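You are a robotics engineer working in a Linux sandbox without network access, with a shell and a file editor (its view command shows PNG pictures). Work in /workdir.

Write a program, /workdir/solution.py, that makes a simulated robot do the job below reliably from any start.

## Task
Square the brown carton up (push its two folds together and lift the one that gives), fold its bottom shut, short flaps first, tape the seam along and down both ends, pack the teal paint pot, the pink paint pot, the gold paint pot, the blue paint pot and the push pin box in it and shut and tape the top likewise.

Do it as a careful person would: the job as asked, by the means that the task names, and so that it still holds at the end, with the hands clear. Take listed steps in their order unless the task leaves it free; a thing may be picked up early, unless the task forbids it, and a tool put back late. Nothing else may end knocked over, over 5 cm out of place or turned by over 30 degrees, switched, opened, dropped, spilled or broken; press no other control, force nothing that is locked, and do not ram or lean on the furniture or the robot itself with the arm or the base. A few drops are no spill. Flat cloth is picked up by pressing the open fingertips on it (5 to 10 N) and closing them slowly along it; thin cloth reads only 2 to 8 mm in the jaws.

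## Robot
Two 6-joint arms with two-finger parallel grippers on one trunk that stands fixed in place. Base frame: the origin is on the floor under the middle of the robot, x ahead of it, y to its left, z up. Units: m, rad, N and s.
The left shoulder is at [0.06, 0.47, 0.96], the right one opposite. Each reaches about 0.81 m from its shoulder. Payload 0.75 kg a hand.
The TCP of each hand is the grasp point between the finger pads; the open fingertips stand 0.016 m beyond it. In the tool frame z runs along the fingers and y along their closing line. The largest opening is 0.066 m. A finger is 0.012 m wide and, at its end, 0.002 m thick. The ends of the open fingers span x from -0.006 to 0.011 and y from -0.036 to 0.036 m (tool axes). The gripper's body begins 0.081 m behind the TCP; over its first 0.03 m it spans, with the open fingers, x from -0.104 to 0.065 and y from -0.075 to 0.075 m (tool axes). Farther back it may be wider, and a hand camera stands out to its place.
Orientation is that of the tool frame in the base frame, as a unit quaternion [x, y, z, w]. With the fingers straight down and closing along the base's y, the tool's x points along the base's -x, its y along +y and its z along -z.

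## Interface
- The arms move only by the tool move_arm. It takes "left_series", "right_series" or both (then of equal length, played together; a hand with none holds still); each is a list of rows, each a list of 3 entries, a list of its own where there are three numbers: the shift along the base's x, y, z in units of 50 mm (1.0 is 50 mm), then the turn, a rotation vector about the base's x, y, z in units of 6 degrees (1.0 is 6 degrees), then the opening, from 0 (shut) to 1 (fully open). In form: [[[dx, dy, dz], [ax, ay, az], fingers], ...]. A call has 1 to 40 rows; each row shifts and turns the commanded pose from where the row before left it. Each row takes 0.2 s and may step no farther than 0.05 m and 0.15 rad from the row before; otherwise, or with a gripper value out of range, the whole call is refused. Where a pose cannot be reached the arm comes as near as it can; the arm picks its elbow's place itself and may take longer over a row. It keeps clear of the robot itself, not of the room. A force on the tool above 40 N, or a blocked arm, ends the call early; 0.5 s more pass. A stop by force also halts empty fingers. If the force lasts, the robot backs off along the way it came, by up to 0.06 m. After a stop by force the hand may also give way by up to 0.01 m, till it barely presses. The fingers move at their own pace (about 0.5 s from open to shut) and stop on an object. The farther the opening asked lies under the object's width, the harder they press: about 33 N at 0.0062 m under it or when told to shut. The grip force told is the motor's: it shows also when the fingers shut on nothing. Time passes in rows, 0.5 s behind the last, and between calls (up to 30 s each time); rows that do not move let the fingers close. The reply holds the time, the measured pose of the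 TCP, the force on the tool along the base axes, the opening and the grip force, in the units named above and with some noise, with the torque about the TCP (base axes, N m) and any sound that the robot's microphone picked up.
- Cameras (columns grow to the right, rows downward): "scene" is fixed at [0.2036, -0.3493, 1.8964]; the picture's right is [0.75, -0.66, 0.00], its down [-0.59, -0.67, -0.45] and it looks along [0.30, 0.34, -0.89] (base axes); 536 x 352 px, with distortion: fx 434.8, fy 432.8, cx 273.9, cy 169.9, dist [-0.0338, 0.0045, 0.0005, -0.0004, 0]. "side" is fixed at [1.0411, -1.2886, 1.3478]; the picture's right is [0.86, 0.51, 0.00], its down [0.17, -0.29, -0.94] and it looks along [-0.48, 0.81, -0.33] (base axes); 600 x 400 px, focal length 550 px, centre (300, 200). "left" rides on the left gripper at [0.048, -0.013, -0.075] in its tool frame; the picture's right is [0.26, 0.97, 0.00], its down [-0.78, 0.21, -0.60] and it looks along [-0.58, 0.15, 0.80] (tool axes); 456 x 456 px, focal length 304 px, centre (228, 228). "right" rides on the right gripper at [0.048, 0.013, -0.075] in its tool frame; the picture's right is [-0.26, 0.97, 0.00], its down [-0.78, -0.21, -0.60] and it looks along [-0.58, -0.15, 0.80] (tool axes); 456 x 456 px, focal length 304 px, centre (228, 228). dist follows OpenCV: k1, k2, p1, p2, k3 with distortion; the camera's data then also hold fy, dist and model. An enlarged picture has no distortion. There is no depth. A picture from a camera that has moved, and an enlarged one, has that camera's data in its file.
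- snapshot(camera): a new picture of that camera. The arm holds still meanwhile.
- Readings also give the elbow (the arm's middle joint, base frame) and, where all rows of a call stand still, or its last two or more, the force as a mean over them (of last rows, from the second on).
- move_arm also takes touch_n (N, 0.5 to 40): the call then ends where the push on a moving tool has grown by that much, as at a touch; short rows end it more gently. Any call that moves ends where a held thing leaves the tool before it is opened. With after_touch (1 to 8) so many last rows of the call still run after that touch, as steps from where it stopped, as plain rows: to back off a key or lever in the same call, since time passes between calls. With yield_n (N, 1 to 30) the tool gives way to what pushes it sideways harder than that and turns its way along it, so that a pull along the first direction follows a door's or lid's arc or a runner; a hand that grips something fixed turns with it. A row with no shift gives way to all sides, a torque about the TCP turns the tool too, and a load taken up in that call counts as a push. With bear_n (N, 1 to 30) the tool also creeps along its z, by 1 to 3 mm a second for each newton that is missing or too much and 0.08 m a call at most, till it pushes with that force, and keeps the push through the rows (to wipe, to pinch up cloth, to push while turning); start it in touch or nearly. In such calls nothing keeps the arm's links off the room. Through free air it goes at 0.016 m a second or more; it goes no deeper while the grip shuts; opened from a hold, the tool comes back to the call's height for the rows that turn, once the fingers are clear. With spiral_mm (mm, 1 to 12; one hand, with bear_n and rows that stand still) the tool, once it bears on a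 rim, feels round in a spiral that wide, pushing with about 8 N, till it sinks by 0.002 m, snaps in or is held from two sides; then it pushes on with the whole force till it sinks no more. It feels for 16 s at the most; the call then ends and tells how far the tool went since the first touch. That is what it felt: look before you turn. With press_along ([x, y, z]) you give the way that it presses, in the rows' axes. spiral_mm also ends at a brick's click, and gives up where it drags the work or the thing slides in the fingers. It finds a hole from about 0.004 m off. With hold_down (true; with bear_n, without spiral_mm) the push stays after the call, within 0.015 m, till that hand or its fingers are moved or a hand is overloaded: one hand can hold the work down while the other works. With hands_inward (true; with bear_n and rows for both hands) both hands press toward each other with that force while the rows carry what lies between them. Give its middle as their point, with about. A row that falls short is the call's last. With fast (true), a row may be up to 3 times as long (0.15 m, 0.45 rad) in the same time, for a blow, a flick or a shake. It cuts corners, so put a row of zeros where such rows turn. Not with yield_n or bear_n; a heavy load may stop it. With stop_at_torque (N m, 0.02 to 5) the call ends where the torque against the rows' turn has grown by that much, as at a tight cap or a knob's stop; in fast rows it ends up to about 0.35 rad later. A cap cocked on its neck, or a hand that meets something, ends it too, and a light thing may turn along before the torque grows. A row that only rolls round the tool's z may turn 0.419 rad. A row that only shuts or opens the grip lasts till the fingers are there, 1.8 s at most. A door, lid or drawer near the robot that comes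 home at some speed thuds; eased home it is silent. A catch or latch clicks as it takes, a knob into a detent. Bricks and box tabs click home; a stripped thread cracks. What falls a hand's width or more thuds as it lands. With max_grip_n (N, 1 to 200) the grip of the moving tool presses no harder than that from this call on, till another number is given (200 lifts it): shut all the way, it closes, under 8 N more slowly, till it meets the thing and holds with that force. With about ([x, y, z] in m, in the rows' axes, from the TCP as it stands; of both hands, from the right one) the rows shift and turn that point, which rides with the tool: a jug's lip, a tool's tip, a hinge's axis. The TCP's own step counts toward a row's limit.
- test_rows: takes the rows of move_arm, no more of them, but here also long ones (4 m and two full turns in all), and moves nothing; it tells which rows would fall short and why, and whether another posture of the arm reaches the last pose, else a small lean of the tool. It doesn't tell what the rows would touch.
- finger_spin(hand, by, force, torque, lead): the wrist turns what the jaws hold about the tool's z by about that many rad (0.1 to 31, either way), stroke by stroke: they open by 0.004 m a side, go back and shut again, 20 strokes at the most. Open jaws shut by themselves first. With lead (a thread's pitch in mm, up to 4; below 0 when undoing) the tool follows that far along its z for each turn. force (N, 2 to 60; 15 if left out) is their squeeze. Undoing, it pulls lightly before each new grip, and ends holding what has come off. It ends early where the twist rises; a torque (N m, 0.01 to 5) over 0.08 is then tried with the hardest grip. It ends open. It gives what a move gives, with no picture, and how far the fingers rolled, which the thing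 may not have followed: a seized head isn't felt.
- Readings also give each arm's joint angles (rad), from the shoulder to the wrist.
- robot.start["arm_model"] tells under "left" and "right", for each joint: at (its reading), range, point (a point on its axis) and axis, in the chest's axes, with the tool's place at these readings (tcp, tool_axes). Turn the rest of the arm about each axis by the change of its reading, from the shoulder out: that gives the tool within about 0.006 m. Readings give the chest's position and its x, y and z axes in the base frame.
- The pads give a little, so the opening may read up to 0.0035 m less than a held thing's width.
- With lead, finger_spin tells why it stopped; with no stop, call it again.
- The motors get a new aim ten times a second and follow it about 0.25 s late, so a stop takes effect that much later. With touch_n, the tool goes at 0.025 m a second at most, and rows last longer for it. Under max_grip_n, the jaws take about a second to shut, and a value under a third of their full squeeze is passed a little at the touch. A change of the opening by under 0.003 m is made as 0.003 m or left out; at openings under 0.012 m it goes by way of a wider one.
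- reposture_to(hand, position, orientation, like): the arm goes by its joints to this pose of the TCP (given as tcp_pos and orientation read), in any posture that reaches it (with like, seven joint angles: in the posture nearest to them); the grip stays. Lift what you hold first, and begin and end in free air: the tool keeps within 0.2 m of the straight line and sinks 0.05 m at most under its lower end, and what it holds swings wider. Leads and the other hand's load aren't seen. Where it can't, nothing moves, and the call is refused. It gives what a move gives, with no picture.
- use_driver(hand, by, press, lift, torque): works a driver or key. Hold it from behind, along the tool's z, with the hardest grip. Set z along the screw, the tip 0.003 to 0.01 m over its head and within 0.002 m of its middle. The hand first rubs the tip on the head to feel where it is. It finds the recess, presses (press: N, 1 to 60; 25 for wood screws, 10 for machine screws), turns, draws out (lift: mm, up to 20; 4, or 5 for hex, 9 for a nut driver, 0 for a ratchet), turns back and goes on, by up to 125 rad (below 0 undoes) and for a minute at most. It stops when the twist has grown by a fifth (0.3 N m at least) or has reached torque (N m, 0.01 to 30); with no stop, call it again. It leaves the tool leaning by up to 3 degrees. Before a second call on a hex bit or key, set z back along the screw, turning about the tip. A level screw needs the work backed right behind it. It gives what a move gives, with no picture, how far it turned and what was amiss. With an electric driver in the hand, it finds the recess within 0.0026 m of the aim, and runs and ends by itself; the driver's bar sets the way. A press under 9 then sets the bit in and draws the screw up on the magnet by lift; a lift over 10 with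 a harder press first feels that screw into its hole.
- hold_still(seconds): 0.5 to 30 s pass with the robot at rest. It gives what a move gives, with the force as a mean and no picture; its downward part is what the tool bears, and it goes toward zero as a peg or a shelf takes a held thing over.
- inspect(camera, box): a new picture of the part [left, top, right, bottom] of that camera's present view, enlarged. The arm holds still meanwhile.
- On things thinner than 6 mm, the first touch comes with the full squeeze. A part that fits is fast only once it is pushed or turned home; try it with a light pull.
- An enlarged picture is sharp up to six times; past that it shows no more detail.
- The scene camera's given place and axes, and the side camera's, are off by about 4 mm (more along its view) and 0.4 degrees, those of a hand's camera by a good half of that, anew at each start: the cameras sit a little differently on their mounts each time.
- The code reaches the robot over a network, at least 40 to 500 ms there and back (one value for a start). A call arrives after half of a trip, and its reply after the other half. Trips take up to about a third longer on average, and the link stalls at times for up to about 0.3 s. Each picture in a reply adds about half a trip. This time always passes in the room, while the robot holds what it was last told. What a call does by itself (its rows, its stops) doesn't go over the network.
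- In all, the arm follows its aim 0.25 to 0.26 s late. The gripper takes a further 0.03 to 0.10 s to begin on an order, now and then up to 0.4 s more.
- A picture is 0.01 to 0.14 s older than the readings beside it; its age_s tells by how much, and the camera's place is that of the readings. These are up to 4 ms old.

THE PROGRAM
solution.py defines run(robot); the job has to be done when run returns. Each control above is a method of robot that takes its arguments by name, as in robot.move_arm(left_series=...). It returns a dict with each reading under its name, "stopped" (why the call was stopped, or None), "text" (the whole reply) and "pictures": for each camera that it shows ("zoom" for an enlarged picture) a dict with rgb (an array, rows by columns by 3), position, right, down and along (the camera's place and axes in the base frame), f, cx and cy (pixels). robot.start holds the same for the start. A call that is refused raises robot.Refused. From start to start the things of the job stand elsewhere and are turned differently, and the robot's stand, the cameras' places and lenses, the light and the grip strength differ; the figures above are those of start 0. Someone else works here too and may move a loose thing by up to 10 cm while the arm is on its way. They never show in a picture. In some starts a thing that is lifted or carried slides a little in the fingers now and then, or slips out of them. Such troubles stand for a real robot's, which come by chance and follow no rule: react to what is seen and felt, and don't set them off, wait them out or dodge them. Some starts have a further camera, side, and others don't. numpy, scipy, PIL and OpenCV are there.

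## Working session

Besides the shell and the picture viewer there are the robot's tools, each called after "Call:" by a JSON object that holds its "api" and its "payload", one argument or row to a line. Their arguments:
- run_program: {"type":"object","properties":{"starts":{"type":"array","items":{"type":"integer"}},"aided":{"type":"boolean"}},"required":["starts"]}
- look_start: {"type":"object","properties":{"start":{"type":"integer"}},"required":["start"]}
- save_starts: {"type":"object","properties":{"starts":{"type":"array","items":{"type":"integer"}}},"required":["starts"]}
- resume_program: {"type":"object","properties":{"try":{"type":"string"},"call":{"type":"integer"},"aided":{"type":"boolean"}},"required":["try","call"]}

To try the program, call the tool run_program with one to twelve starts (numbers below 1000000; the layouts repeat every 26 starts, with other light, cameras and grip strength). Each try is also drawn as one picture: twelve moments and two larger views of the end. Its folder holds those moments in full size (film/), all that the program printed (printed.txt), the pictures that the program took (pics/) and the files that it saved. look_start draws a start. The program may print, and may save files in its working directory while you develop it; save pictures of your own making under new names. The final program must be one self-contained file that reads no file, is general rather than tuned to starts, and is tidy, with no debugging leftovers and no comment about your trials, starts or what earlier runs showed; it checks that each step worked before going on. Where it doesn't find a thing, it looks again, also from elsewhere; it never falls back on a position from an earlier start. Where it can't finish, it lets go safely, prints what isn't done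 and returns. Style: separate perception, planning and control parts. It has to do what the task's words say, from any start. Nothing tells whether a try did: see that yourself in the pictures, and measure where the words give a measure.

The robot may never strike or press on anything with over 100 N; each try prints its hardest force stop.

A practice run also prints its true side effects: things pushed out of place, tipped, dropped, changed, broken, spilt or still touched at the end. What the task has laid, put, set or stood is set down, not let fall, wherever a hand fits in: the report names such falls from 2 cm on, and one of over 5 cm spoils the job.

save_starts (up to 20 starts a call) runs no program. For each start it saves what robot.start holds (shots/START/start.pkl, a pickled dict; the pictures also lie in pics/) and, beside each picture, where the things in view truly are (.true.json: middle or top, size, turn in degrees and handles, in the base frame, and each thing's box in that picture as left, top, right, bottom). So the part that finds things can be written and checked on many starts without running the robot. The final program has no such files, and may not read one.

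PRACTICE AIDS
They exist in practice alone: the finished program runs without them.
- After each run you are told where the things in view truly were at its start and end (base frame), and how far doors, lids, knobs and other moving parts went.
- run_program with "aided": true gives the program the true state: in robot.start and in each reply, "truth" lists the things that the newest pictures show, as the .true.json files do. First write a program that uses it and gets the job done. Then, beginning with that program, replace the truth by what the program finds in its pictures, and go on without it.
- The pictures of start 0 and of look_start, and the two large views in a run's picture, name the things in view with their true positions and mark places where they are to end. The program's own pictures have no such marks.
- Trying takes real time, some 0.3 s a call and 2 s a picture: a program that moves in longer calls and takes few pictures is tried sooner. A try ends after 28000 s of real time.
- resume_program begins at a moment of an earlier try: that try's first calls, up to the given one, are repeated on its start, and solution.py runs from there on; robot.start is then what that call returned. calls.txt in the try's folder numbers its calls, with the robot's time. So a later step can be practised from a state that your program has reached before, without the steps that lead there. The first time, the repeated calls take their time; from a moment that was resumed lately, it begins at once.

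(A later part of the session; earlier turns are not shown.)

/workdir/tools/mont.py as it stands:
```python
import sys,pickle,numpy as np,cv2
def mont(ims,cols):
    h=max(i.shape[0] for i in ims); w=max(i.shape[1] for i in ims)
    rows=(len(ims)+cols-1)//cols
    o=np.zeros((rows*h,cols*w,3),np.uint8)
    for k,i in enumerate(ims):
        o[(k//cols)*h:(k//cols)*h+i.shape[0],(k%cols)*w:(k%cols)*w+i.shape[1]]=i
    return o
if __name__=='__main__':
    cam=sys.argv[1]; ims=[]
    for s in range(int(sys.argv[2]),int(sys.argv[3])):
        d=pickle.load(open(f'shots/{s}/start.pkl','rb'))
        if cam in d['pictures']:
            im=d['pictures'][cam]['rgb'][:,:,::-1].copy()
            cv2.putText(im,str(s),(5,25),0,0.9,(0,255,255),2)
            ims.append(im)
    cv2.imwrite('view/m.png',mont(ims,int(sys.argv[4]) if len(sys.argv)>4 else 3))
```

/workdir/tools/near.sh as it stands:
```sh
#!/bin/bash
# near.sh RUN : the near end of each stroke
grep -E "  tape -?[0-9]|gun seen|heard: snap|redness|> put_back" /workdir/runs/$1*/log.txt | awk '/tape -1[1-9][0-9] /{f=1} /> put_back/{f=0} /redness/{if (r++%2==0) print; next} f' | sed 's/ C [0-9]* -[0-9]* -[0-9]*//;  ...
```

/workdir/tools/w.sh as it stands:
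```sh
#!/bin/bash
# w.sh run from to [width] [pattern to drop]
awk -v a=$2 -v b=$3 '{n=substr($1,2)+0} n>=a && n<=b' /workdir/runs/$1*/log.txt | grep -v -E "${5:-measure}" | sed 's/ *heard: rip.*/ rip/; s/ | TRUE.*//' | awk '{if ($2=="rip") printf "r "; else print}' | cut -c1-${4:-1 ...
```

```bash
cd /workdir; cat src/i_items.py; cat runs/149_start79/printed.txt | head; tools/near.sh 149_start84 60
```

```text
# ======================================================================================
# Control: handling the pots and the pin box
# ======================================================================================

ITEM_GRIP = 25


class Handler(Worker):
    """Takes, carries and sets down the things that are to be packed."""

    def persist(self, what, done, attempt, tries=3):
        """Makes attempts at a step until it is done."""
        for _ in range(tries):
            if done():
                return
            try:
                attempt()
            except Trouble as trouble:
                print(f"trouble with {what}: {trouble}")
                self.recover()
        if not done():
            raise Trouble(f"{what} did not work")

    def recover(self):
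        try:
            self.back_off()
        except Trouble:
            self.back_off()
        self.take_stock()

    def back_off(self):
        """Sets down what is held, lets go of all else and takes the hands away."""
        self.rig.press({arm: NO_PUSH for arm in self.arms})
        lost = [arm.held for arm in self.arms if arm.held and not fits_in(arm.held, arm.width)]
        for arm in self.arms:
            if arm.held in lost:
                arm.unload()
            if not arm.held:
                self.rig.grip({arm: min(arm.width + 0.012, FULL_OPENING)})
                with contextlib.suppress(Trouble):
                    self.rig.follow({arm: [backed(arm.target, 0.05)]})
        for arm in self.arms:
            if arm.held:
                with contextlib.suppress(Trouble):
                    self.rig.shift(arm, UP * 0.04)
                self.put_back(arm)
        self.park()
        for name in lost:
            self.look_again(name)

    def arm_for(self, name):
        return self.left if self.world[name].pose.p[1] > -0.03 else self.right

    def take(self, arm, name, grip):
        """Goes from above a thing to the pose `grip` and shuts the fingers on it."""
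        thing = self.world[name]
        self.rig.follow({arm: [backed(grip, 0.035)]}, 0.012)
        self.glimpse(name, arm)
        if not self.world[name].is_near(thing.pose, 0.006, 0.25):
            raise Trouble(f"the {name} has been moved")
        self.rig.follow({arm: [grip]}, 0.008)
        if arm.missing(grip.R[:, 2])[0] > 0.011:
            raise Trouble(f"a finger has landed on the {name}")
        self.rig.settle(arm)
        self.rig.grip({arm: 0}, ITEM_GRIP)
        hold = arm.pose.inverse() @ self.world[name].pose
        arm.take_up(name, hold.shifted(-EY * hold.p[1]))
        arm.check_hold()

    def look_at_load(self, arm):
        """Measures how a thing lies in a hand."""
        arm.check_hold()
        thing = Thing(arm.held, arm.pose @ arm.hold)
        thing, fit = measure([self.rig.hand_view(arm)], thing, [], thing.slips_in(arm.pose, 0.005, 0.1))
        if fit.share > 0.5:
            arm.take_up(arm.held, arm.pose.inverse() @ thing.pose)

    def release(self, arm, opening, height):
        """Opens the fingers, and notes that what they held now stands at a height."""
        arm.check_hold()
        pose = arm.pose @ arm.hold
        self.world.put(Thing(arm.held, Pose.on_level(*pose.p[:2], height, pose.yaw)))
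        self.rig.grip({arm: opening})
        arm.unload()

    def spots_for(self, arm, name, view, keep_clear):
        """Free spots for a thing, nearest to its last place on the table first."""
        thing = self.world[name]
        spots = free_spots(thing, arm.hand, self.around(name)[2:], keep_clear)
        return spots[bare_table(view, spots) | (np.linalg.norm(spots - thing.pose.p, axis=1) < 0.06)]

    def put_back(self, arm):
        """Sets what a hand holds down on the table."""
        spots = self.spots_for(arm, arm.held, self.rig.scene_view(), WORK_SPACE)
        above, down, clear = self.plan(arm, setting_ways(spots[:12], arm.hold), FULL_OPENING, ["table"], rolls=AS_GIVEN)
        self.travel(arm, above)
        self.rig.follow({arm: [down]}, 0.008, pushes={arm: -UP * 1.5})
        self.release(arm, FULL_OPENING, self.world.table)
        self.rig.follow({arm: [clear]}, pushes={arm: NO_PUSH})

    def shift_item(self, name, keep_clear):
        """Carries a thing, just clear of the table, to the nearest free spot outside some boxes."""
        arm, view = self.arm_for(name), self.rig.scene_view()

        def plan():
            thing, others, spots = self.world[name], self.around(name)[2:], self.spots_for(arm, name, view, keep_clear)
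            room = self.room(arm, FULL_OPENING, ["table"], [name])
            for lean in degrees(0, 61, 12):
                down = best_way(room.carrying(NO_LOAD), grasp_ways(thing, lean), arm.goal)
                if down:
                    load = filling(thing.changed(down[-1].inverse() @ thing.pose).boxes())
                    away = best_way(room.carrying(load), shifting_ways(thing, down[-1], spots, others), arm.goal, rolls=AS_GIVEN)
                    if away:
                        return {arm: down + away}
            raise Trouble(f"the {name} cannot be moved")

        grip, lifted, over, end, clear = self.approach(name, plan, FULL_OPENING)[arm]
        self.take(arm, name, grip)
        self.rig.follow({arm: [lifted, over, end]})
        self.release(arm, FULL_OPENING, self.world.table)
        self.rig.follow({arm: [clear]})
        self.look_again(name, arm)

    def clear_space(self, keep_clear):
        """Sets aside all things that stand on the table within some boxes."""
        def outside(name):
            return name in self.world.packed or Boxes(keep_clear).distance(self.world[name].pose.p + UP * 0.02).min() > 0.03

        self.park()
        self.look_round()
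        for name in sorted(ITEMS, key=lambda name: -abs(self.world[name].pose.p[1])):
            self.persist(f"setting the {name} aside", lambda: outside(name), lambda: self.shift_item(name, keep_clear), 4)
#419 tape -123 3 12 19 | T -125 8 8 psi -66 sw 1.1/-0.0
#420 rot 5.2 -34.3 1.5 E rot 5.9 -33.4 1.6 fit 109 142
#421 tape -135 3 -11 19 | T -135 6 -13 psi -65 sw 0.9/0.3
#422 rot 5.5 -34.0 1.6 E rot 5.0 -33.2 0.7 fit 104 143
#423 tape -119 1 -13 19 | T -122 3 -21 psi -65 sw -0.4/-0.5
#424 rot 5.1 -33.2 2.0 E rot 5.2 -32.9 2.3 fit 110 142
#425 tape -121 1 -36 19 | T -121 3 -38 psi -65 sw -0.7/-0.7
#426 rot 4.8 -32.9 2.4 E rot 4.8 -32.6 2.3 fit 107 142
#427 tape -119 -0 -50 19 | T -121 3 -52 psi -65 sw -0.4/-1.0
#428 rot 4.6 -33.0 2.4 E rot 4.9 -32.6 2.6 fit 109 143
#429 tape -133 3 -46 19 | T -134 6 -47 psi -65 sw 0.1/-0.6
#430 heard: snap 
#448 redness 1.9 1.9 1.9 2.0 1.9 1.9 1.9 1.9 2.0 2.0 2.3 2.2 2.2 2.2 2.1 2.1
#452 redness 2.0 2.0 1.9 2.0 1.9 2.0 1.9 2.0 2.0 2.0 0.9 1.0 1.0 1.0 1.0 1.0
#637 tape -110 2 22 19 | T -104 11 24 psi -68 sw 1.6/-0.1
#638 rot 5.3 -35.8 1.5 E rot 5.7 -35.3 0.9 fit 106 139
#639 tape -124 3 18 19 | T -125 7 13 psi -66 sw 0.5/0.1
#640 rot 5.5 -35.7 1.5 E rot 5.5 -35.4 1.7 fit 108 139
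#641 tape -134 2 -11 19 | T -134 6 -13 psi -65 sw 0.5/-0.0
#642 rot 5.4 -35.9 1.4 E rot 6.0 -35.4 1.7 fit 108 139
#643 tape -119 -1 -16 19 | T -120 3 -20 psi -65 sw -0.4/-0.5
#644 rot 5.1 -35.5 2.3 E rot 5.4 -35.1 2.4 fit 107 141
#645 tape -119 -1 -35 19 | T -120 0 -38 psi -65 sw -1.1/-0.6
#646 rot 4.2 -34.6 2.9 E rot 5.1 -34.2 2.7 fit 104 140
#647 tape -120 -2 -49 19 | T -120 -1 -52 psi -65 sw -2.2/-1.6
#648 rot 3.3 -33.6 3.1 E rot 2.7 -32.8 2.4 fit 100 139
#649 tape -134 3 -45 19 | T -136 6 -52 psi -64 sw -2.2/-2.3
#650 heard: snap 
#668 redness 1.9 1.9 1.9 2.0 2.0 1.9 1.9 2.0 2.0 2.0 4.8 4.8 4.7 4.4 4.2 4.1
#672 redness 1.9 1.9 1.9 1.9 2.0 1.9 1.9 1.9 2.0 2.0 1.0 1.0 1.0 1.0 1.0 1.0
#843 tape -110 3 23 19 | T -100 15 30 psi -71 sw 2.7/0.2
#844 rot 5.6 -31.1 1.8 E rot 5.4 -30.9 1.5 fit 101 141
#845 tape -125 3 16 19 | T -126 5 11 psi -66 sw 0.4/0.1
#846 rot 5.7 -30.9 1.2 E rot 5.8 -30.9 1.5 fit 106 142
#847 tape -133 3 -10 19 | T -134 4 -15 psi -66 sw 0.1/0.0
#848 rot 4.8 -30.9 1.6 E rot 5.1 -30.7 0.8 fit 107 143
#849 tape -118 -0 -14 19 | T -121 2 -23 psi -66 sw -0.9/-1.2
#850 rot 5.5 -31.0 2.0 E rot 5.2 -30.5 1.4 fit 110 143
#851 tape -120 1 -33 19 | T -119 4 -38 psi -66 sw 0.1/-0.7
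#852 rot 5.1 -31.3 1.7 E rot 4.9 -30.2 1.3 fit 106 141
#853 tape -120 1 -50 19 | T -120 3 -57 psi -65 sw -0.8/-1.1
#854 rot 4.6 -30.5 2.4 E rot 5.1 -30.2 3.2 fit 107 139
#855 tape -136 2 -46 19 | T -137 2 -47 psi -65 sw -0.8/-0.8
#856 heard: snap 
#875 redness 1.9 1.9 1.9 1.9 1.9 2.0 1.9 1.9 2.0 2.0 3.7 3.7 3.6 3.5 3.5 3.5
#879 redness 1.9 1.9 2.0 2.0 2.0 1.9 2.0 2.0 2.0 2.0 1.0 1.0 1.0 1.0 1.0 1.0
```

```bash
cd /workdir; grep -E "trouble" runs/149_start*/log.txt | cut -c1-170 | sed 's/runs.149_//; s/log.txt//'; ls runs/149_start84/pics | awk -F_ '$1>440 && $1<456'; tools/w.sh 149_start84 395 419 110 | grep -v "gun seen" | cut -c1-100
```

```text
start79/:#437 trouble with taping the seam: the tape does not lie all along the seam and down both ends
start79/:#829 trouble with packing the push pin box: the push pin box has been moved
start79/:#839 trouble with packing the push pin box: there is no room for the push pin box
start79/:#849 trouble with packing the push pin box: there is no room for the push pin box
start79/:#859 trouble with packing the push pin box: there is no room for the push pin box
start79/:#869 trouble with packing the push pin box: there is no room for the push pin box
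start80/:#1018 trouble with taping the seam: the gun sticks
start80/:#1169 trouble with taping the seam: right hand out of reach, approached as far as the arm can: row 1 (row 1: the arm would meet the robot's body;
start81/:#1005 trouble with taping the seam: the tape does not lie all along the seam and down both ends
start84/:#454 trouble with taping the seam: the tape does not lie all along the seam and down both ends
start84/:#674 trouble with taping the seam: the tape does not lie all along the seam and down both ends
start84/:#881 trouble with taping the seam: the tape does not lie all along the seam and down both ends
start87/:#1047 trouble with taping the seam: right hand out of reach, approached as far as the arm can: row 1 (row 1: the arm would meet the robot's body;
start89/:#56 trouble with setting the teal paint pot aside: the teal paint pot has been moved
start92/:#420 trouble with taping the seam: the carton gives way under the roller
start92/:#571 trouble with taping the seam: the carton gives way under the roller
442_right.json
442_right.png
444_right.json
444_right.png
446_right.json
446_right.png
448_right.json
448_right.png
450_right.json
450_right.png
452_right.json
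452_right.png
454_right.json
454_right.png
r #395      tape -20 0 11 19 | T -11 14 12 psi -9 C 434 -53 -25 sw 2.2/-0.4 grip 18/15
r #397      tape -36 0 12 19 | T -27 13 12 psi -10 C 434 -53 -25 sw 2.4/-0.3 grip 18/15
r #399      tape -51 2 12 19 | T -44 14 12 psi -10 C 434 -53 -25 sw 2.1/-0.1 grip 18/16
r #401      tape -68 1 11 19 | T -58 14 12 psi -11 C 434 -53 -25 sw 2.0/-0.4 grip 18/16
r #403      tape -83 -0 12 19 | T -74 12 12 psi -12 C 434 -53 -25 sw 2.1/-0.3 grip 16/15
#405      tape -98 0 13 19 | T -87 13 12 psi -13 C 434 -53 -25 sw 2.0/-0.2 grip 17/15
r #407      tape -101 1 18 19 | T -92 13 19 psi -12 C 434 -53 -25 sw 2.5/-0.2 grip 17/16
#409      tape -101 1 18 19 | T -91 13 19 psi -12 C 434 -53 -25 sw 2.3/-0.3 grip 17/16
#411      tape -102 2 21 19 | T -94 17 24 psi -26 C 434 -53 -25 sw 2.9/0.1 grip 17/16
#413      tape -106 2 22 19 | T -105 17 21 psi -38 C 434 -53 -25 sw 3.2/0.1 grip 16/15
#415      tape -109 3 19 19 | T -101 18 24 psi -55 C 434 -53 -25 sw 2.7/0.1 grip 17/17
#417      tape -109 1 20 19 | T -102 15 28 psi -70 C 434 -53 -25 sw 2.1/-0.2 grip 16/15
#419      tape -123 3 12 19 | T -125 8 8 psi -66 C 434 -53 -25 sw 1.1/-0.0 grip 15/17
```

```bash
cd /workdir; tools/w.sh 149_start84 335 396 170 | sed 's/gun seen None | hold/SEEN/; s/   */ /g' | cut -c1-150
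```

```text
#339 tape 126 2 -68 19 | T 126 5 -68 psi -1 C 434 -53 -25 sw -0.1/-0.4 grip 20/18
#341 tape 125 2 -67 19 | T 126 5 -68 psi -1 C 434 -53 -25 sw -0.1/-0.4 grip 20/18
#343 tape 106 4 -62 19 | T 120 5 -66 psi -4 C 434 -53 -25 sw -0.9/-0.4 grip 22/20
r #345 tape 117 1 -45 20 | T 120 4 -48 psi -4 C 434 -53 -25 sw -0.2/-0.3 grip 18/16
r #347 tape 116 3 -25 21 | T 122 8 -28 psi -4 C 434 -53 -25 sw 0.8/0.3 grip 18/16
r #349 tape 118 2 -7 21 | T 121 7 -10 psi -3 C 434 -53 -25 sw 0.9/0.1 grip 18/16
#351 tape 130 2 3 19 | T 120 11 1 psi 0 C 434 -53 -25 sw 2.0/0.2 grip 18/15
#353 tape 127 3 2 19 | T 120 12 -0 psi -0 C 434 -53 -25 sw 2.0/0.2 grip 19/16
#355 tape 121 1 7 19 | T 122 13 3 psi -2 C 434 -53 -25 sw 1.9/-0.5 grip 20/17
#357 tape 109 2 14 19 | T 110 11 10 psi -2 C 434 -53 -25 sw 1.8/-0.3 grip 19/17
#359 tape 100 2 17 19 | T 101 9 13 psi -2 C 434 -53 -25 sw 2.0/-0.1 grip 18/16
#361 tape 90 2 17 19 | T 91 11 13 psi -3 C 434 -53 -25 sw 1.9/-0.2 grip 18/17
#363 tape 82 2 17 19 | T 83 11 12 psi -3 C 434 -53 -25 sw 1.9/-0.4 grip 19/18
r #365 tape 89 7 15 19 | T 86 14 11 psi -3 C 434 -53 -25 sw 1.8/0.9 grip 20/18
r #367 tape 67 2 12 19 | T 70 7 11 psi -5 C 434 -53 -25 sw 1.1/-0.1 grip 18/17
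#369 tape 51 -1 11 19 | T 53 6 12 psi -5 C 434 -53 -25 sw 1.2/-0.5 grip 16/15
r #376 SEEN -56.4 -19.6 -22.8 rot 9.0 -37.8 -5.2 EST -56.8 -22.7 -22.1 rot 11.1 -35.8 -1.9 fit 67 114
#383 tape 48 2 16 19 | T 54 10 13 psi -6 C 434 -53 -25 sw 0.8/-0.5 grip 20/17
#385 tape 48 3 17 19 | T 56 14 15 psi -6 C 434 -53 -25 sw 1.6/-0.2 grip 20/17
r #387 tape 50 6 13 19 | T 54 15 13 psi -6 C 434 -53 -25 sw 1.3/0.4 grip 22/19
r #389 tape 27 1 13 19 | T 35 13 12 psi -7 C 434 -53 -25 sw 1.1/-0.1 grip 19/16
r #391 tape 10 0 12 19 | T 17 11 12 psi -8 C 434 -53 -25 sw 1.6/-0.1 grip 18/14
r #393 tape -4 1 13 19 | T 2 15 12 psi -8 C 434 -53 -25 sw 2.0/-0.1 grip 19/15
r #395 tape -20 0 11 19 | T -11 14 12 psi -9 C 434 -53 -25 sw 2.2/-0.4 grip 18/15
```

```bash
cd /workdir; cat src/d_finding.py; cat src/h_worker.py
```

```text
# ======================================================================================
# Perception: finding and measuring things
# ======================================================================================

def level_grid(low, high, z, cell):
    x, y = np.meshgrid(*(np.arange(a, b + cell / 2, cell) for a, b in zip(low, high)), indexing="ij")
    return np.stack([x, y, np.full_like(x, z)], -1)


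def white_balance(view):
    """The gains that give the table top its true colour in a camera's pictures, if this one shows enough of it."""
    points = level_grid((0.3, -0.5), (0.7, 0.5), USUAL_TABLE, 0.01)
    rgb = view.colours_at(view.project(points)[0])
    hue, saturation, brightness = np.moveaxis(cv2.cvtColor(rgb, cv2.COLOR_RGB2HSV), -1, 0)
    bluish = view.shows(points) & (np.abs(hue - 210) < 40) & (saturation > 0.04) & (saturation < 0.55) & (brightness > 0.25)
    return TABLE_RGB / np.median(rgb[bluish], 0) if bluish.sum() > 60 else None


def best_match(view, thing, middle, reach, angles):
    """The thing, slid to within reach (x, y) of a middle and turned by one of the angles, that best matches a picture.

    Also gives how well the poorest of its colours matches, from 0 to 1.
    """
    thing = thing.slid(*(middle - thing.pose.p[:2]), 0)
    boxes = Boxes(thing.boxes())
    z = np.mean([box.pose.p[2] + np.abs(box.pose.R[2]) @ box.half / 2 for box in boxes.list if box.colour])
    size = (np.linalg.norm(boxes.p - thing.pose.p, axis=1) + np.linalg.norm(boxes.half, axis=1)).max()
    cell = max(0.003, size / 45)
    edge = cell * math.ceil(size / cell + 6)
    patch, field = (level_grid(middle - half, middle + half, z, cell) for half in (edge, edge + reach))
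    rgb = view.colours_at(view.project(field)[0])
    likes = {colour: likeness(rgb, colour) for colour in {box.colour for box in boxes.list} - {None}}
    trials = []
    for angle in angles:
        boxes = Boxes(thing.slid(0, 0, angle).boxes())
        hits = boxes.pierced(view.pose.p, patch)
        anything = np.isfinite(hits.min(-1))
        matches = []
        for colour, like in likes.items():
            inside = anything & np.array([box.colour == colour for box in boxes.list])[hits.argmin(-1)]
            rim = (cv2.dilate(np.uint8(inside), np.ones((9, 9), np.uint8)) > 0) & ~anything
            stencil = np.float32(inside / max(inside.sum(), 1) - rim / max(rim.sum(), 1))
            matches.append(cv2.matchTemplate(like, stencil, cv2.TM_CCORR))
        total = sum(matches)
        at = np.unravel_index(total.argmax(), total.shape)
        trials.append((total[at], thing.slid(*(cell * vec(*at) - reach), angle), min(float(match[at]) for match in matches)))
    return max(trials, key=lambda trial: trial[0])[1:]


def locate(view, thing, middle, reach, angles):
    """Like best_match; the search is repeated close by, as a thing's look depends on its place."""
    thing, _ = best_match(view, thing, vec(*middle), vec(*reach), angles)
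    thing, _ = best_match(view, thing, thing.pose.p[:2], vec(0.06, 0.06), vec(*angles) - angles[len(angles) // 2])
    return best_match(view, thing, thing.pose.p[:2], vec(0.02, 0.02), (0, -0.04, 0.04)[:len(angles)])


def measure(views, thing, around, slips, corner=0.0, flaps=None):
    """Fits a thing to pictures. The last three tell how far its pose, its corner and some of its flaps may be off.

    Gives the thing and its Fit. The boxes `around` may hide parts of it.
    """
    flaps = flaps or {}
    plain = [Box(box.name, box.pose, box.half, None, box.drum) for box in around]
    parts = [np.ones(len(slips)), [corner] * (corner > 0), list(flaps.values())] + [[view.wobble] * 3 * (view.wobble > 0) for view in views]

    def varied(x):
        shares, bend, folds, *turns = np.split(x, np.cumsum([len(part) for part in parts])[:-1])
        pose = thing.pose.moved(shares @ slips)
        cameras = [view.pose.turned(by) if len(by) else view.pose for view, by in zip(views, turns)]
        if thing.name != CARTON:
            return thing.changed(pose), cameras
        return thing.changed(pose, thing.corner + bend.sum(), {flap: thing.flaps[flap] + by for flap, by in zip(flaps, folds)}), cameras

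    def model(x):
        moved, cameras = varied(x)
        return Boxes(moved.boxes() + plain), cameras

    spread = np.concatenate(parts)
    fit = Fit(views, model, np.zeros(len(spread)), spread)
    return varied(fit.x)[0], fit


def measure_held(views, gun, tool, around):
    """Fits the gun in a hand to views from outside.

    It may have rolled, swivelled or rocked in the fingers, so the fit also starts from some such turns that put its parts on their colours.
    """
    doubts = np.array([gun.pose.R[:, 0] * 0.15, tool.R[:, 1] * 0.15, gun.pose.R[:, 2] * 0.05])
    shares = np.array(list(itertools.product(*(np.linspace(-2.3, 2.3, count) for count in (11, 21, 11)))))
    turns, scores = shares @ doubts, -0.004 * (shares ** 2).sum(1)
    for view, (colour, marks) in itertools.product(views, GUN_MARKS.items()):
        points = tool.p + (gun.pose(marks) - tool.p) @ Rotation.from_rotvec(-turns).as_matrix()
        scores += likeness(view.colours_at(view.project(points)[0]), colour).mean(1)

    def fitted(guess):
        return measure(views, guess, around, guess.slips_in(tool, 0.005, 0.08, 0.09))

    def merit(result):
        return result[1].merit - 1.5 * (np.linalg.solve(doubts.T, gun.pose.gap_to(result[0].pose)[3:]) ** 2).sum()

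    results = [fitted(gun)]
    for _ in range(8):
        likeliest = turns[scores.argmax()]
        results.append(fitted(gun.changed(gun.pose.turned(likeliest, tool.p))))
        scores[np.linalg.norm(turns - likeliest, axis=1) < 0.12] = -np.inf
    for _ in range(2):
        results.append(fitted(max(results, key=merit)[0]))
    return max(results, key=merit)


def bare_table(view, spots):
    """Which of some spots have table top all round them."""
    points = spots[:, None] + level_grid((-0.04, -0.04), (0.04, 0.04), 0, 0.01).reshape(-1, 3)
    like = likeness(view.colours_at(view.project(points)[0]), "table")
    return (like * view.shows(points)).mean(1) > 0.75


def tape_shown(view, points, across):
    """Which of some points on the carton have tape on both sides: it is redder than the card farther out, or gleams."""
    row = points[:, None] + np.outer(np.add.outer((-0.01, 0.01, -0.045, 0.045), (-0.004, 0, 0.004)), across)
    rgb = view.colours_at(view.project(row)[0]).reshape(-1, 4, 3, 3).mean(2)
    redness, brightness = rgb[..., 0] - rgb[..., 1], rgb.max(-1)
    redder = redness[:, :2] > redness[:, 2:].mean(1, keepdims=True) * 1.25
    gleams = brightness[:, :2] > brightness[:, 2:].max(1, keepdims=True) * 1.15
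    return view.shows(row).all(1) & (redder | gleams).all(1)


def calibrate(carton, table, scene, shots):
    """Fits the flat carton, the table's height and the errors of the scene camera and of both arms to pictures.

    Each shot is a hand's view with that hand, its joint readings and the camera's pose in the tool frame.
    """
    front = carton.wall_frame("front")

    def parts(x):
        return flat_carton(*x[:4]), x[3], x[4:10], {"left": Linkage("left", x[10:25]), "right": Linkage("right", x[25:40])}

    def model(x):
        flat, _, scene_error, linkages = parts(x)
        cameras = [linkages[hand].pose(q) @ mount.moved(linkages[hand].camera_error) for _, hand, q, mount in shots]
        return Boxes(flat.boxes()), [scene.pose.moved(scene_error)] + cameras

    fit = Fit([scene] + [shot[0] for shot in shots], model, np.r_[front.p[:2], front.yaw, table, np.zeros(36)],
              np.r_[0.012, 0.012, 0.03, 0.01, [0.004] * 3, [0.007] * 3, Linkage.DOUBT, Linkage.DOUBT], rounds=11)
    return parts(fit.x), fit


# ======================================================================================
# Control: getting about, and keeping track of things
# ======================================================================================

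TURNS = {CARTON: degrees(-60, 61, 5), GUN: degrees(-180, 180, 10), LEAFLET: degrees(-12, 13, 3), PINS: degrees(-90, 90, 12)}
TABLE_MIDDLE, TABLE_REACH = (0.53, 0.0), (0.31, 0.68)


class Worker:
    """Moves the arms clear of what is known, and keeps that knowledge up to date."""

    def __init__(self, robot):
        self.rig, self.world = Rig(robot), World()
        self.left, self.right = self.arms = self.rig.left, self.rig.right

    @property
    def carton(self):
        return self.world[CARTON]

    def around(self, *without):
        """The boxes of all that stands about, which leaves out what the hands hold."""
        return self.world.boxes(*without, *(arm.held for arm in self.arms))

    def hiding(self, name):
        """The boxes that may hide a thing in a view: those of all others, in the hands too."""
        held = [Thing(arm.held, arm.pose @ arm.hold) for arm in self.arms if arm.held not in (None, name)]
        return self.around(name) + [box for thing in held for box in thing.boxes()]

    def room(self, arm, opening=None, touching=(), without=(), beside=None):
        """What an arm has to keep clear of; `beside` are the balls of the other arm, unless that is to be left out."""
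        return Room(arm.linkage, max(arm.opening, arm.width) if opening is None else opening,
                    self.around(*without), beside, arm.load, touching)

    def plan(self, arm, ways, opening=None, touching=(), without=(), beside=None, least=0.003, rolls=EITHER_ROLL):
        """The best of some ways for an arm."""
        way = best_way(self.room(arm, opening, touching, without, beside), ways, arm.goal, least, rolls)
        if way is None:
            raise NoWay(f"the {arm.hand} hand has no way to go")
        return way

    def plan_both(self, ways, openings, touching=(), without=(), rolls=EITHER_ROLL):
        """The best ways for the two arms to follow together; `ways(hand)` gives those to choose from."""
        rooms = [self.room(arm, opening, touching, without) for arm, opening in zip(self.arms, np.broadcast_to(openings, 2))]
        pair = best_pair(rooms, [ways(hand) for hand in HANDS], [arm.goal for arm in self.arms], rolls=rolls)
        if pair is None:
            raise NoWay("the two hands have no ways to go together")
        return dict(zip(self.arms, pair))

    def travel(self, arm, goal, opening=None):
        """Takes an arm through free air to joint readings or to a pose."""
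        goal = arm.linkage.joints([goal])[0] if isinstance(goal, Pose) else goal
        if not attainable(goal):
            raise NoWay(f"the {arm.hand} arm does not reach that far")
        if opening is not None:
            arm.opening = opening
        way = Route(self.room(arm, beside=self.rig.other(arm).balls), arm.goal, goal).find()
        track = [a + (b - a) * (1 - math.cos(t)) / 2 for a, b in zip(way, way[1:])
                 for t in np.linspace(0, np.pi, int(np.abs((b - a) * (1.3, 1.3, 1.3, 1, 1, 0.8)).max() / 0.08) + 4)[1:]]
        arm.bias = np.zeros(6)
        self.rig.play({arm: track}, {arm: NO_PUSH})

    def reach(self, poses, openings):
        """Takes one or both arms to poses, in such an order that neither is in the other's way."""
        order = list(poses)
        if len(order) == 2:
            there = {arm: arm.linkage.balls(arm.linkage.joints([poses[arm]])[0], openings[arm]) for arm in order}
            gaps = {arm: ball_gap(there[arm], self.rig.other(arm).balls) for arm in order}
            order.sort(key=gaps.get, reverse=True)
            if gaps[order[0]] < min(0.025, ball_gap(*there.values()) - 0.008):
                self.park(order[1])
        for arm in order:
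            self.travel(arm, poses[arm], openings[arm])

    def park(self, *arms):
        for arm in arms or self.arms:
            goal = arm.linkage.joints([Pose((0.3, math.copysign(0.62, SHOULDER[arm.hand][1]), 1.05), tool_axes(-UP, EY))])[0]
            if np.abs(goal - arm.goal).max() > 0.05:
                self.travel(arm, goal)

    def glance(self, arm, point, distance=0.3, lean=0.4, axis=-UP, seed=0):
        """A view of a point from the nearest fit place of a hand's camera, or None."""
        q = viewpoints(self.room(arm, FULL_OPENING, beside=self.rig.other(arm).balls), arm.mount, point, distance, 300, lean, axis, seed)
        if not len(q):
            return None
        self.travel(arm, q[Route.span(q, arm.goal).argmin()], FULL_OPENING)
        return self.rig.hand_view(arm)

    def spot(self, view, name, middle=TABLE_MIDDLE, reach=TABLE_REACH):
        """Looks for a thing, lying as it was delivered, in a view. Gives whether it was found."""
        thing, match = locate(view, as_delivered(name, self.world.table), middle, reach, TURNS.get(name, (0,)))
        if match > (0.5 if name in (CARTON, LEAFLET) + POTS else 0.35):
            thing, fit = measure([view], thing, self.around(name), thing.slips(0.008, 0.08))
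            if fit.share > 0.45 or name == LEAFLET:
                self.world.put(thing)
                return True
        return False

    def search(self, name):
        """Finds a thing with the scene camera, or else with the hands' cameras from above several parts of the table."""
        if self.spot(self.rig.scene_view(), name):
            return
        side = self.world[name].pose.p[1] if name in self.world.things else -1 if name in (GUN,) + POTS[2:] else 1
        places = [vec(x, y, self.world.table) for x in (0.42, 0.62) for y in (-0.45, -0.18, 0.18, 0.45)]
        for place in sorted(places, key=lambda p: abs(p[1] - np.clip(side, -0.45, 0.45))):
            arm = self.left if place[1] > 0 else self.right
            view = self.glance(arm, place, 0.42, 0.25)
            if view is not None and self.spot(view, name, place[:2], (0.25, 0.25)):
                return
        raise Trouble(f"the {name} cannot be found")

    def survey(self):
        """Finds the carton, learns the arms' and cameras' errors on it, then finds everything else."""
        self.spot(self.rig.scene_view(), LEAFLET, (0.68, 0), (0.14, 0.3))
        self.rig.anchor()
        self.park()
        self.rig.gains.clear()
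        for attempt in range(3):
            self.search(CARTON)
            if self.learn_errors(attempt):
                break
        else:
            raise Trouble("the cameras do not agree on the carton's place")
        view = self.rig.scene_view()
        self.spot(view, LEAFLET, (0.68, 0), (0.14, 0.3))
        for name in [name for name in ITEMS + (GUN,) if not self.spot(view, name)]:
            self.search(name)

    def learn_errors(self, seed):
        carton, shots = self.world[CARTON], []
        for arm in self.arms:
            room = self.room(arm)
            places = viewpoints(room, arm.mount, carton.pose.p, 0.375, 600, seed=seed)
            places = places[room.balls(places)[0][..., 2].min(1) > self.world.table + 0.11]
            for q in spread_out(places, 5, arm.goal):
                self.travel(arm, q)
                shots.append((self.rig.hand_view(arm), arm.hand, arm.q, arm.mount))
            self.park(arm)
        (carton, table, scene_error, linkages), fit = calibrate(carton, self.world.table, self.rig.scene_view(carton.pose.p, 0.3), shots)
        print(f"calibrated: {fit.share:.0%} of {fit.seen} edge points agree")
        if fit.share < 0.75:
            return False
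        self.world.table, self.rig.scene_error = table, scene_error
        self.world.put(carton)
        for arm in self.arms:
            arm.linkage = linkages[arm.hand]
        return True

    def recognise(self, views, guesses, reach, corner=0.0, flaps=None):
        """Fits a thing to views, as the best of some guesses, else sought within a reach of them. Gives whether it was found."""
        name, found = guesses[0].name, None
        bar = 0.6 if name == CARTON else 0.5
        for seeking in (False, True):
            if seeking:
                turns = degrees(-40, 41, 10) if name not in POTS else (0,)
                guesses = [max((locate(view, guess, guess.pose.p[:2], (reach, reach), turns) for view in views), key=lambda match: match[1])[0]
                           for guess in guesses]
            fits = [measure(views, guess, self.hiding(name), guess.slips(0.008, 0.08), corner, flaps) for guess in guesses]
            thing, fit = max(fits, key=lambda fitted: fitted[1].share * (fitted[1].seen > 12))
            if fit.share > bar and fit.seen > 12:
                found, bar = self.world.put(thing), fit.share + 0.15
            if bar > 0.85:
                break
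        return found is not None

    def glimpse(self, name, *arms, corner=0.0, flaps=None, or_else=()):
        """Measures a thing anew with some hands' cameras from where they are. Gives whether it was found.

        `corner` and `flaps` tell how far these may have changed on the carton; `or_else` are other states it may be in.
        """
        views = [self.rig.hand_view(arm) for arm in arms]
        if name == CARTON or not arms:
            views.append(self.rig.scene_view(self.world[name].pose.p, 0.3 if arms else 0.4))
        return self.recognise(views, [self.world[name], *or_else], 0.14, corner, flaps)

    def look_again(self, name, *arms, **loose):
        """Like glimpse, but if the thing is not found so, those hands get out of the way and it is sought."""
        if not self.glimpse(name, *arms, **loose):
            self.park(*arms)
            if not self.glimpse(name, **loose):
                if name == CARTON:
                    raise Trouble("the carton is not as it should be")
                self.search(name)
        return self.world[name]

    def upper_flaps(self, walls):
        return [self.carton.flaps[wall, self.carton.upper_end] for wall in walls]

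    def read_flaps(self, view, walls):
        """Finds the angles of some upper flaps, however they may stand."""
        for flap in ((wall, self.carton.upper_end) for wall in walls):
            guesses = [self.carton.changed(flaps={flap: angle}) for angle in (self.carton.flaps[flap], *np.radians((-20, 0, 25, 47, 68, 90)))]
            fits = [measure([view], guess, self.hiding(CARTON), guess.slips(0.002, 0.02), flaps={flap: 0.15}) for guess in guesses]
            self.world.put(max(fits, key=lambda fitted: fitted[1].merit)[0])

    def take_stock(self):
        """Finds out in which state a mishap has left the carton, and how its upper flaps stand."""
        carton, (x, y, _), table = self.carton, self.carton.pose.p, self.world.table
        if abs(carton.pose.R[2, 2]) < 0.5:
            states = [carton.changed(corner=corner) for corner in np.radians((2, 32))] + [standing_carton(*STAND_PLACE, table, HUNG_CORNER)]
        elif carton.flaps["front", BOTTOM] < rad(20):
            states = [carton.changed(corner=corner) for corner in np.radians((35, 60, 88))]
        else:
            states = [upright_carton(x, y, PACK_PLACE[2], table)] * (carton.upper_end == BOTTOM)
        self.park()
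        self.recognise([self.rig.scene_view(carton.pose.p, 0.4)], [carton] + states, 0.14, 0.1)
        if abs(self.carton.pose.R[2, 2]) > 0.5:
            view = self.rig.scene_view(self.carton.pose.p, 0.22)
            self.read_flaps(view, LONG_WALLS * 2)
            if max(self.upper_flaps(LONG_WALLS)) > COVERING:
                self.world.put(self.carton.changed(flaps={(wall, self.carton.upper_end): rad(88) for wall in SHORT_WALLS}))
            else:
                self.read_flaps(view, SHORT_WALLS)
        self.look_again(CARTON, corner=0.03)

    def look_round(self):
        """Notes which of the small things on the table have been moved."""
        view = self.rig.scene_view()
        for name in [name for name in ITEMS + (GUN,) if name not in self.world.packed]:
            if not self.recognise([view], [self.world[name]], 0.14) and bare_table(view, self.world[name].pose.p[None])[0]:
                self.search(name)

    def look_inside(self, arm, name):
        """Measures a thing in the carton from straight above."""
        for seed in range(3):
            view = self.glance(arm, self.carton.floor.p, 0.3 + 0.03 * seed, 0.08, seed=seed)
            if view is not None and self.recognise([view], [self.world[name]], 0.1):
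                return
        raise Trouble(f"the {name} cannot be seen in the carton")

    def approach(self, name, plan, openings, **loose):
        """Brings hands to the beginnings of their ways to a thing, and gives the rest of these ways.

        `plan()` gives a way for each arm from what is known; it is asked again after a look from close by.
        """
        ways, steady = plan(), False
        for _ in range(5):
            self.reach({arm: way[0] for arm, way in ways.items()}, dict(zip(ways, np.broadcast_to(openings, 2).tolist())))
            if not steady:
                before = self.world[name].pose
                steady = np.abs(before.gap_to(self.look_again(name, *ways, **loose).pose) * (1, 1, 1, 0, 0, 0.1)).max() < 0.004
                ways = plan()
            if all(Route.span(arm.goal, arm.linkage.joints(way[:1])[0]) < 0.12 for arm, way in ways.items()):
                self.rig.follow({arm: way[:1] for arm, way in ways.items()})
                self.rig.settle(*ways)
                return {arm: way[1:] for arm, way in ways.items()}
        raise Trouble(f"the {name} does not keep its place")
```

```bash
cd /workdir; cat tools/gunfit2.py; cat tools/dv.py; cat tools/lat.py; python3 tools/lat.py 149_start{78,79,80,81,82,83,84,85,87,89,91,92}
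```

```text
exec(open('/workdir/tools/gunfit.py').read())
def dataset2():
    if os.path.exists('/tmp/gunset2.pkl'): return pickle.load(open('/tmp/gunset2.pkl','rb'))
    D=list(dataset())
    for run in ('141_start57','147_start57'):
        P=Past(run,'bottom'); car=P.job.carton.changed(flaps={(w,BOTTOM):np.pi/2 for w in WALLS}); n=0
        for l in P.log:
            if '> tape_stroke' in l: n=0
            m=re.match(r'#(\d+) gun seen None \| hold (.*) rot (.*) EST',l)
            if m:
                c=int(m.group(1)); t=holdof([float(x) for x in (m.group(2)+' '+m.group(3)).split()])
                V={P.cam(k):P.view(k) for k in P.pics if c-2*(n<2)<=k<=c}; V.pop('right',0); P.at(c); P.job.world.things[CARTON]=car
                for v in V.values(): v.rgb=np.float16(v.rgb)
                if n<2 or n%2: D.append(dict(run=run,call=c,kind=n if n<2 else 4,V=V,tool=P.job.right.pose,true=t,around=P.job.around(GUN),frame=Seam(car).frame))
                n+=1
    pickle.dump(D,open('/tmp/gunset2.pkl','wb')); return D
def score2(est,kinds=(0,1,2,3,4),verbose=0):
    D=dataset2(); t0=time.time(); E={k:[] for k in kinds}
    for j,L in enumerate(D):
        if L['kind'] not in kinds: continue
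        rng=np.random.default_rng(j); V=[copy.copy(L['V'][k]) for k in ('left','zoom') if k in L['V']]
        for v in V: v.rgb=np.float32(v.rgb)
        if len(V)>1: V[0].wobble=.015
        tool=L['tool']; true=tool@L['true']
        for i in range(2):
            a=rng.normal(0,1,3)*(.05,.06,.04)
            if i and L['kind']>1: a=a*.6+np.array((.19,.19,.09))*rng.choice([-1,1],3)
            p=tool@GUN_HOLD if L['kind']==0 and i==0 else true.turned(true.R[:,0]*a[0]+tool.R[:,1]*a[1]+true.R[:,2]*a[2],tool.p).shifted(rng.normal(0,.003,3))
            g,f=est(V,Thing(GUN,p),tool,L['around'])
            e=L['frame'].R.T@((g.pose if (f.matched>18 and f.share>.45) else p)(ROLLER)-true(ROLLER))*1e3; E[L['kind']].append([*e,(f.matched>18 and f.share>.45)])
            if verbose and np.abs(e).max()>verbose: print('   ',L['run'],L['call'],L['kind'],i,e.round(),f.matched,f.seen)
    for k,e in E.items():
        e=np.array(e); print(k,len(e),'ok',int(e[:,3].sum()),'lat %.1f rms %.1f max %.0f >7: %d'%(e[:,1].mean(),np.sqrt((e[:,1]**2).mean()),np.abs(e[:,1]).max(),(np.abs(e[:,1])>7).sum()),'| x %.1f±%.1f max %.0f z %.1f±%.1f max %.0f'%(e[:,0].mean(),e[:,0].std(),np.abs(e[:,0]).max(),e[:,2].mean(),e[:,2].std(),np.abs(e[:,2]).max()))
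    print('  time',round(time.time()-t0))
MARKS={'red':np.array([(x,y,z) for x in np.linspace(-.148,-.026,10) for y in(-.028,-.01) for z in(-.014,.014)]),
       'tape':np.array([(.0373+.05*math.cos(a),.0102+.05*math.sin(a),z) for a in degrees(0,360,20) for z in(-.022,.022)])}
def region(miss=0,K=3,pen=.02,epen=1.,dts=(.12,.12,.07),pri=(.005,.04,.04),sep=.09):
    def est(views,gun,tool,around):
        A=np.array(list(itertools.product(np.linspace(-2,2,7),np.linspace(-2.4,2.4,17),np.linspace(-2.4,2.4,11))))
        axes=np.array([gun.pose.R[:,0],tool.R[:,1],gun.pose.R[:,2]]); rv=(A*dts)@axes; R=Rotation.from_rotvec(rv).as_matrix()
        s=-pen*(A**2).sum(1)
        for v in views:
            for col,m in MARKS.items():
                pts=tool.p+(gun.pose(m)-tool.p)@R.transpose(0,2,1)
                s+=likeness(v.colours_at(v.project(pts)[0]),col).mean(1)
        starts=[np.zeros(3)]
        for _ in range(K):
            b=s.argmax(); starts.append(rv[b]); s[np.linalg.norm(rv-rv[b],axis=1)<sep]=-9
        G=[gun.changed(gun.pose.turned(r,tool.p)) for r in starts]
        F=[measure(views,g,around,g.slips_in(tool,*pri)) for g in G]
        def val(r):
            a=np.linalg.solve(axes.T,gun.pose.gap_to(r[0].pose)[3:])/dts
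            return r[1].matched-miss*(r[1].seen-r[1].matched)-epen*(a**2).sum()
        return max(F,key=val)
    return est
def region2(miss=.5,K=3,pen=.02,epen=1.,dts=(.12,.12,.07),pri=(.005,.04,.04),sep=.09,again=1,shrink=0,top=1):
    def est(views,gun,tool,around):
        A=np.array(list(itertools.product(np.linspace(-2.2,2.2,11),np.linspace(-2.4,2.4,21),np.linspace(-2.4,2.4,11))))
        axes=np.array([gun.pose.R[:,0],tool.R[:,1],gun.pose.R[:,2]]); rv=(A*dts)@axes; R=Rotation.from_rotvec(rv).as_matrix()
        s=-pen*(A**2).sum(1)
        for v in views:
            for col,m in MARKS.items():
                pts=tool.p+(gun.pose(m)-tool.p)@R.transpose(0,2,1)
                s+=likeness(v.colours_at(v.project(pts)[0]),col).mean(1)
        starts=[np.zeros(3)]
        for _ in range(K):
            b=s.argmax(); starts.append(rv[b]); s[np.linalg.norm(rv-rv[b],axis=1)<sep]=-9
        def fit(g): return measure(views,g,around,g.slips_in(tool,*pri))
        def val(r):
            a=np.linalg.solve(axes.T,gun.pose.gap_to(r[0].pose)[3:])/dts
            return r[1].matched-miss*(r[1].seen-r[1].matched)-epen*(a**2).sum()
        F=sorted((fit(gun.changed(gun.pose.turned(r,tool.p))) for r in starts),key=val,reverse=True)
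        for _ in range(again): F=sorted(F+[fit(g) for g,f in F[:top]],key=val,reverse=True)
        return F[0]
    return est
"""helpers for offline work with the sources"""
import sys,pickle,json,glob,time,os
sys.path.insert(0,'/workdir/tools')
from mont import mont
for f in sorted(glob.glob('/workdir/src/*.py')): exec(compile(open(f).read(),f,'exec'))
np.set_printoptions(precision=3,suppress=True,linewidth=200)
campose=camera_pose
def truths(s):
    T={}
    for f in glob.glob(f'/workdir/shots/{s}/pics/*.true.json'):
        for t in json.load(open(f))['things']: T[t['name']]=t
    return T
def drawfit(view,cam,boxes,im=None,gain=1.2):
    im=np.clip(view.rgb[...,::-1]*255*gain,0,255).astype('uint8').copy() if im is None else im
    o=Outline(view,cam,boxes)
    if len(o.index):
        off,cl=o.search(view,np.full(len(o.index),4.))
        for p,i,d,c in zip(o.pixels,o.inner,off,cl):
            cv2.circle(im,tuple(int(round(v*8)) for v in p),10,((255,128,0) if i else (0,255,0)) if abs(d)<2 and c>.15 else (0,0,255),-1,cv2.LINE_AA,3)
    return im
def layout(s):
    D=pickle.load(open('/workdir/view/worlds.pkl','rb'))[s]; w=World()
    for n,(x,y,a) in D.items():
        w.put(flat_carton(x,y,a,.74) if n==CARTON else Thing(n,Pose.on_level(x,y,.74+GUN_MIDDLE*(n==GUN),a)))
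    return w
LAYOUTS=list(range(14))+[20]
LK={h:Linkage(h) for h in HANDS}
class U_(pickle.Unpickler):
    def persistent_load(s, i): return None if i=='robot' else globals()[i]
def load(run,pat): return U_(open(sorted(glob.glob(f'/workdir/runs/{run}*/{pat}'))[0],'rb')).load()
def show(views,thing,around,k=2,crop=True,cams=None):
    ims=[]
    for i,v in enumerate(views):
        im=cv2.resize(np.clip(v.rgb[...,::-1]*300,0,255).astype('uint8'),None,fx=k,fy=k,interpolation=cv2.INTER_CUBIC)
        o=Outline(v,cams[i] if cams else v.pose,Boxes(thing.boxes()+[Box(b.name,b.pose,b.half,None,b.drum) for b in around]))
        if len(o.index):
            for p,inn,d,c in zip(o.pixels,o.inner,*o.search(v,np.full(len(o.index),4.))):
                cv2.circle(im,tuple(int(round(((x+.5)*k-.5)*8)) for x in p),12,((255,128,0) if inn else (0,255,0)) if abs(d)<2 and c>.15 else (255,0,255) if inn else (0,0,255),-1,cv2.LINE_AA,3)
            if crop:
                lo=np.maximum(o.pixels.min(0)-30,0).astype(int)*k; hi=(o.pixels.max(0)+30).astype(int)*k; im=im[lo[1]:hi[1],lo[0]:hi[0]]
        ims.append(im)
    return ims
class Past:
    """views of an earlier run, by call number"""
    def __init__(s,run,tag='surveyed'):
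        s.d=sorted(glob.glob(f'/workdir/runs/{run}*'))[0]; s.job,s.T=load(run,f'cp_{tag}_*'); s.R=pickle.load(open(s.d+'/rec.pkl','rb'))
        calls=[l.split() for l in open(s.d+'/calls.txt')]; calls=[int(c[0]) for c in calls if c and c[-1] in('snapshot','inspect')]
        pics=sorted((f for f in glob.glob(s.d+'/pics/*.png') if not f.split('/')[-1].startswith('000')),key=lambda f:int(f.split('/')[-1].split('_')[0]))
        s.pics=dict(zip(calls[-len(pics):],pics)); s.log=open(s.d+'/log.txt').read().split('\n')
    def at(s,call,widths=(.066,.019)):
        for a,w in zip(s.job.arms,widths):
            r=[x for x in s.R if x[0]<=call and x[1]==a.hand]
            if r: a.q=r[-1][3]; a.goal=r[-1][2]
            a.width=w
    def view(s,call,widths=(.066,.019)):
        s.at(call,widths); f=s.pics[call]; p=json.load(open(f[:-4]+'.json')); p['rgb']=cv2.imread(f)[...,::-1]; cam=f[:-4].split('_')[-1]; rig=s.job.rig
        if cam=='zoom': return rig.view('scene',p,camera_pose(p).moved(rig.scene_error))
        a=rig.arms[cam]; return rig.view(cam,p,a.pose@a.mount.moved(a.linkage.camera_error))
    def cam(s,call): return s.pics[call][:-4].split('_')[-1]
import sys,glob,re
import numpy as np
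for d in sorted(sum((glob.glob(f'/workdir/runs/{r}*') for r in sys.argv[1:]),[])):
    S=[]
    for l in open(d+'/log.txt'):
        if '> tape_stroke' in l: S.append([])
        m=re.match(r'#\d+\s+tape (\S+) (\S+) (\S+) (\S+) \| T (\S+) (\S+) (\S+) psi (\S+) C \S+ \S+ (\S+)',l)
        if m and S:
            v=[float(x) for x in m.groups()]; s=-1 if v[8]>90 else 1; S[-1].append((v[0],v[1],v[2],v[4]*s,v[5]*s,v[6],v[7],v[3]))
    for s in S:
        s=np.array(s)
        if len(s)<8: continue
        x,z=s[:,3],s[:,5]; out=f'{d[-11:]:12s}'
        for m in (np.arange(len(s))==0,(x>100)&(z<-5)&(np.arange(len(s))>0),(x>25)&(z>5),(abs(x)<=25)&(z>5),(x<-25)&(x>-70)&(z>5),(x<=-70)&(z>5)&(z<15),(x<-100)&(z<-5)&(s[:,6]<-57)):
            out+=f' | {s[m,1].mean():3.0f} {(s[m,4]-s[m,1]).mean():3.0f} ={s[m,4][np.abs(s[m,4]).argmax()]:3.0f}' if m.any() else ' |             '
        print(out)
149_start78  |   2   3 =  5 |   1   2 =  4 |   2   2 = 10 |   1   3 =  5 |   0   4 =  4 |   0   5 =  8 |   1   6 =  9
149_start78  |   3   3 =  6 |   2   1 =  7 |   3   4 = 10 |   2   5 =  9 |   1   6 =  7 |   2   6 =  8 |   1   3 = -8
149_start79  |   0   5 =  5 |   1   2 =  4 |   1   1 =  6 |   0   3 =  3 |  -0   2 =  4 |  -2   0 = -1 |  -0  11 = 25
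149_start79  |   0   3 =  3 |   0  -1 = -2 |   1   2 =  6 |   0   5 =  7 |   0   6 =  7 |  -2   6 =  6 |   0   9 = 28
149_start80  |   2   0 =  2 |   2  -1 =  3 |   3  -6 =-19 |   1  -6 =-25 |   1  -4 = -3 |   0  -3 = -3 |   2  -2 =  2
149_start80  |   3   0 =  3 |   3  -5 = -6 |   3   4 = 14 |   2  -2 = -1 |   1  -2 = -1 |   1   1 =  8 |             
149_start80  |   3   1 =  4 |   2  -4 = -4 |   3   4 = 13 |   0  -1 = -1 |   1  -2 = -1 |   1  -3 = -2 |             
149_start80  |  -1   1 =  0 |  -0  -6 = -9 |   0  -9 =-21 |  -1  -4 = -6 |  -1  -5 = -9 |  -2 -11 =-14 |  -1  -4 =-33
149_start81  |   3   3 =  6 |   3  -0 =  5 |   4   4 = 11 |   1   2 =  7 |   0   2 =  2 |   0   2 =  2 |   3  -1 = -9
149_start81  |   3   2 =  5 |   3  -2 =  5 |   5   2 = 10 |   2  -2 =  1 |   2  -1 =  1 |   2   1 =  6 |   3   1 =  6
149_start81  |   3   2 =  5 |   3  -1 =  6 |   5   2 = 10 |   3  -3 =  1 |   2  -1 =  2 |   1  -1 =  1 |   3   2 =  7
149_start82  |  -2   1 = -1 |  -1  -0 = -4 |  -1   2 =  5 |  -2   4 =  4 |   0   4 =  4 |  -2   6 =  4 |  -1   0 = -3
149_start82  |   1   1 =  2 |   1  -2 = -4 |  -0   1 = -6 |  -2  -3 = -6 |   0   1 =  1 |  -2   2 = -1 |  -0   1 =  3
149_start83  |   0   5 =  5 |   0  -1 =  4 |   1   3 =  9 |   0   0 =  1 |   1  -2 = -1 |  -0  -0 = -1 |  -0   2 =  5
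149_start83  |   2   2 =  4 |   1  -2 = -2 |   2   2 =  7 |   1   3 =  6 |   0   4 =  5 |   1   2 =  5 |   1  -4 =-15
149_start84  |   2   3 =  5 |   2   3 =  8 |   3   8 = 15 |   0  13 = 15 |   1  13 = 14 |   1  10 = 13 |   2   3 =  6
149_start84  |   2   0 =  2 |   2  -3 = -4 |   3   3 =  9 |   1   1 =  3 |   0   2 =  3 |   0   3 =  7 |   0   3 =  6
149_start84  |   0  -2 = -2 |   2  -4 = -4 |   3   2 =  7 |   0   2 =  4 |   0   0 =  1 |   1   1 =  5 |   1   2 =  4
149_start85  |  -1   1 =  0 |  -2   0 = -4 |  -1   3 =  4 |  -2   2 =  0 |  -0   0 = -1 |   0   0 =  1 |  -2  -1 = -7
149_start85  |  -1   2 =  1 |  -2  -3 = -7 |  -1  -1 = -4 |  -2  -1 = -4 |  -1   1 = -1 |  -1   1 = -2 |  -3   0 = -5
149_start87  |   1   4 =  5 |   1   3 =  7 |   3   6 = 10 |   2   3 =  5 |  -2   4 =  3 |  -1   4 =  3 |   1   2 = -6
149_start87  |   0   4 =  4 |   0  -1 = -4 |   2   3 =  8 |   1   0 =  1 |  -0   2 =  2 |   1   2 =  4 |   2   2 =  5
149_start87  |   0   2 =  2 |   1   9 = 19 |   2  23 = 29 |   0  27 = 29 |   1  29 = 30 |   1  27 = 30 |  -1   5 = 12
149_start89  |   3   1 =  4 |   2  -0 =  7 |   3   1 =  8 |   1   0 =  2 |   1   0 =  2 |   2   1 =  4 |   2   4 =  8
149_start89  |   2   0 =  2 |   2   0 =  4 |   4   0 =  8 |   2  -0 =  2 |   1  -1 =  1 |   2  -1 =  2 |   3   2 =  6
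149_start91  |   0  -1 = -1 |  -1  -4 = -8 |   0   1 =  3 |   0  -0 = -1 |   1  -0 =  1 |  -2   0 = -4 |  -1   2 =  3
149_start91  |   0  -2 = -2 |   0  -3 = -4 |   0  -1 = -3 |   1   0 =  1 |   1   0 =  2 |  -1   0 = -2 |  -0   0 =-11
149_start92  |   1   3 =  4 |   1  -1 = -3 |   2   0 =  5 |   0   2 =  3 |   1  13 = 25 |   1   6 = 24 |             
149_start92  |   3   2 =  5 |   2  -3 = -8 |   3 -10 =-10 |   1  -3 = 23 |   3  15 = 40 |   1   8 = 42 |             
```

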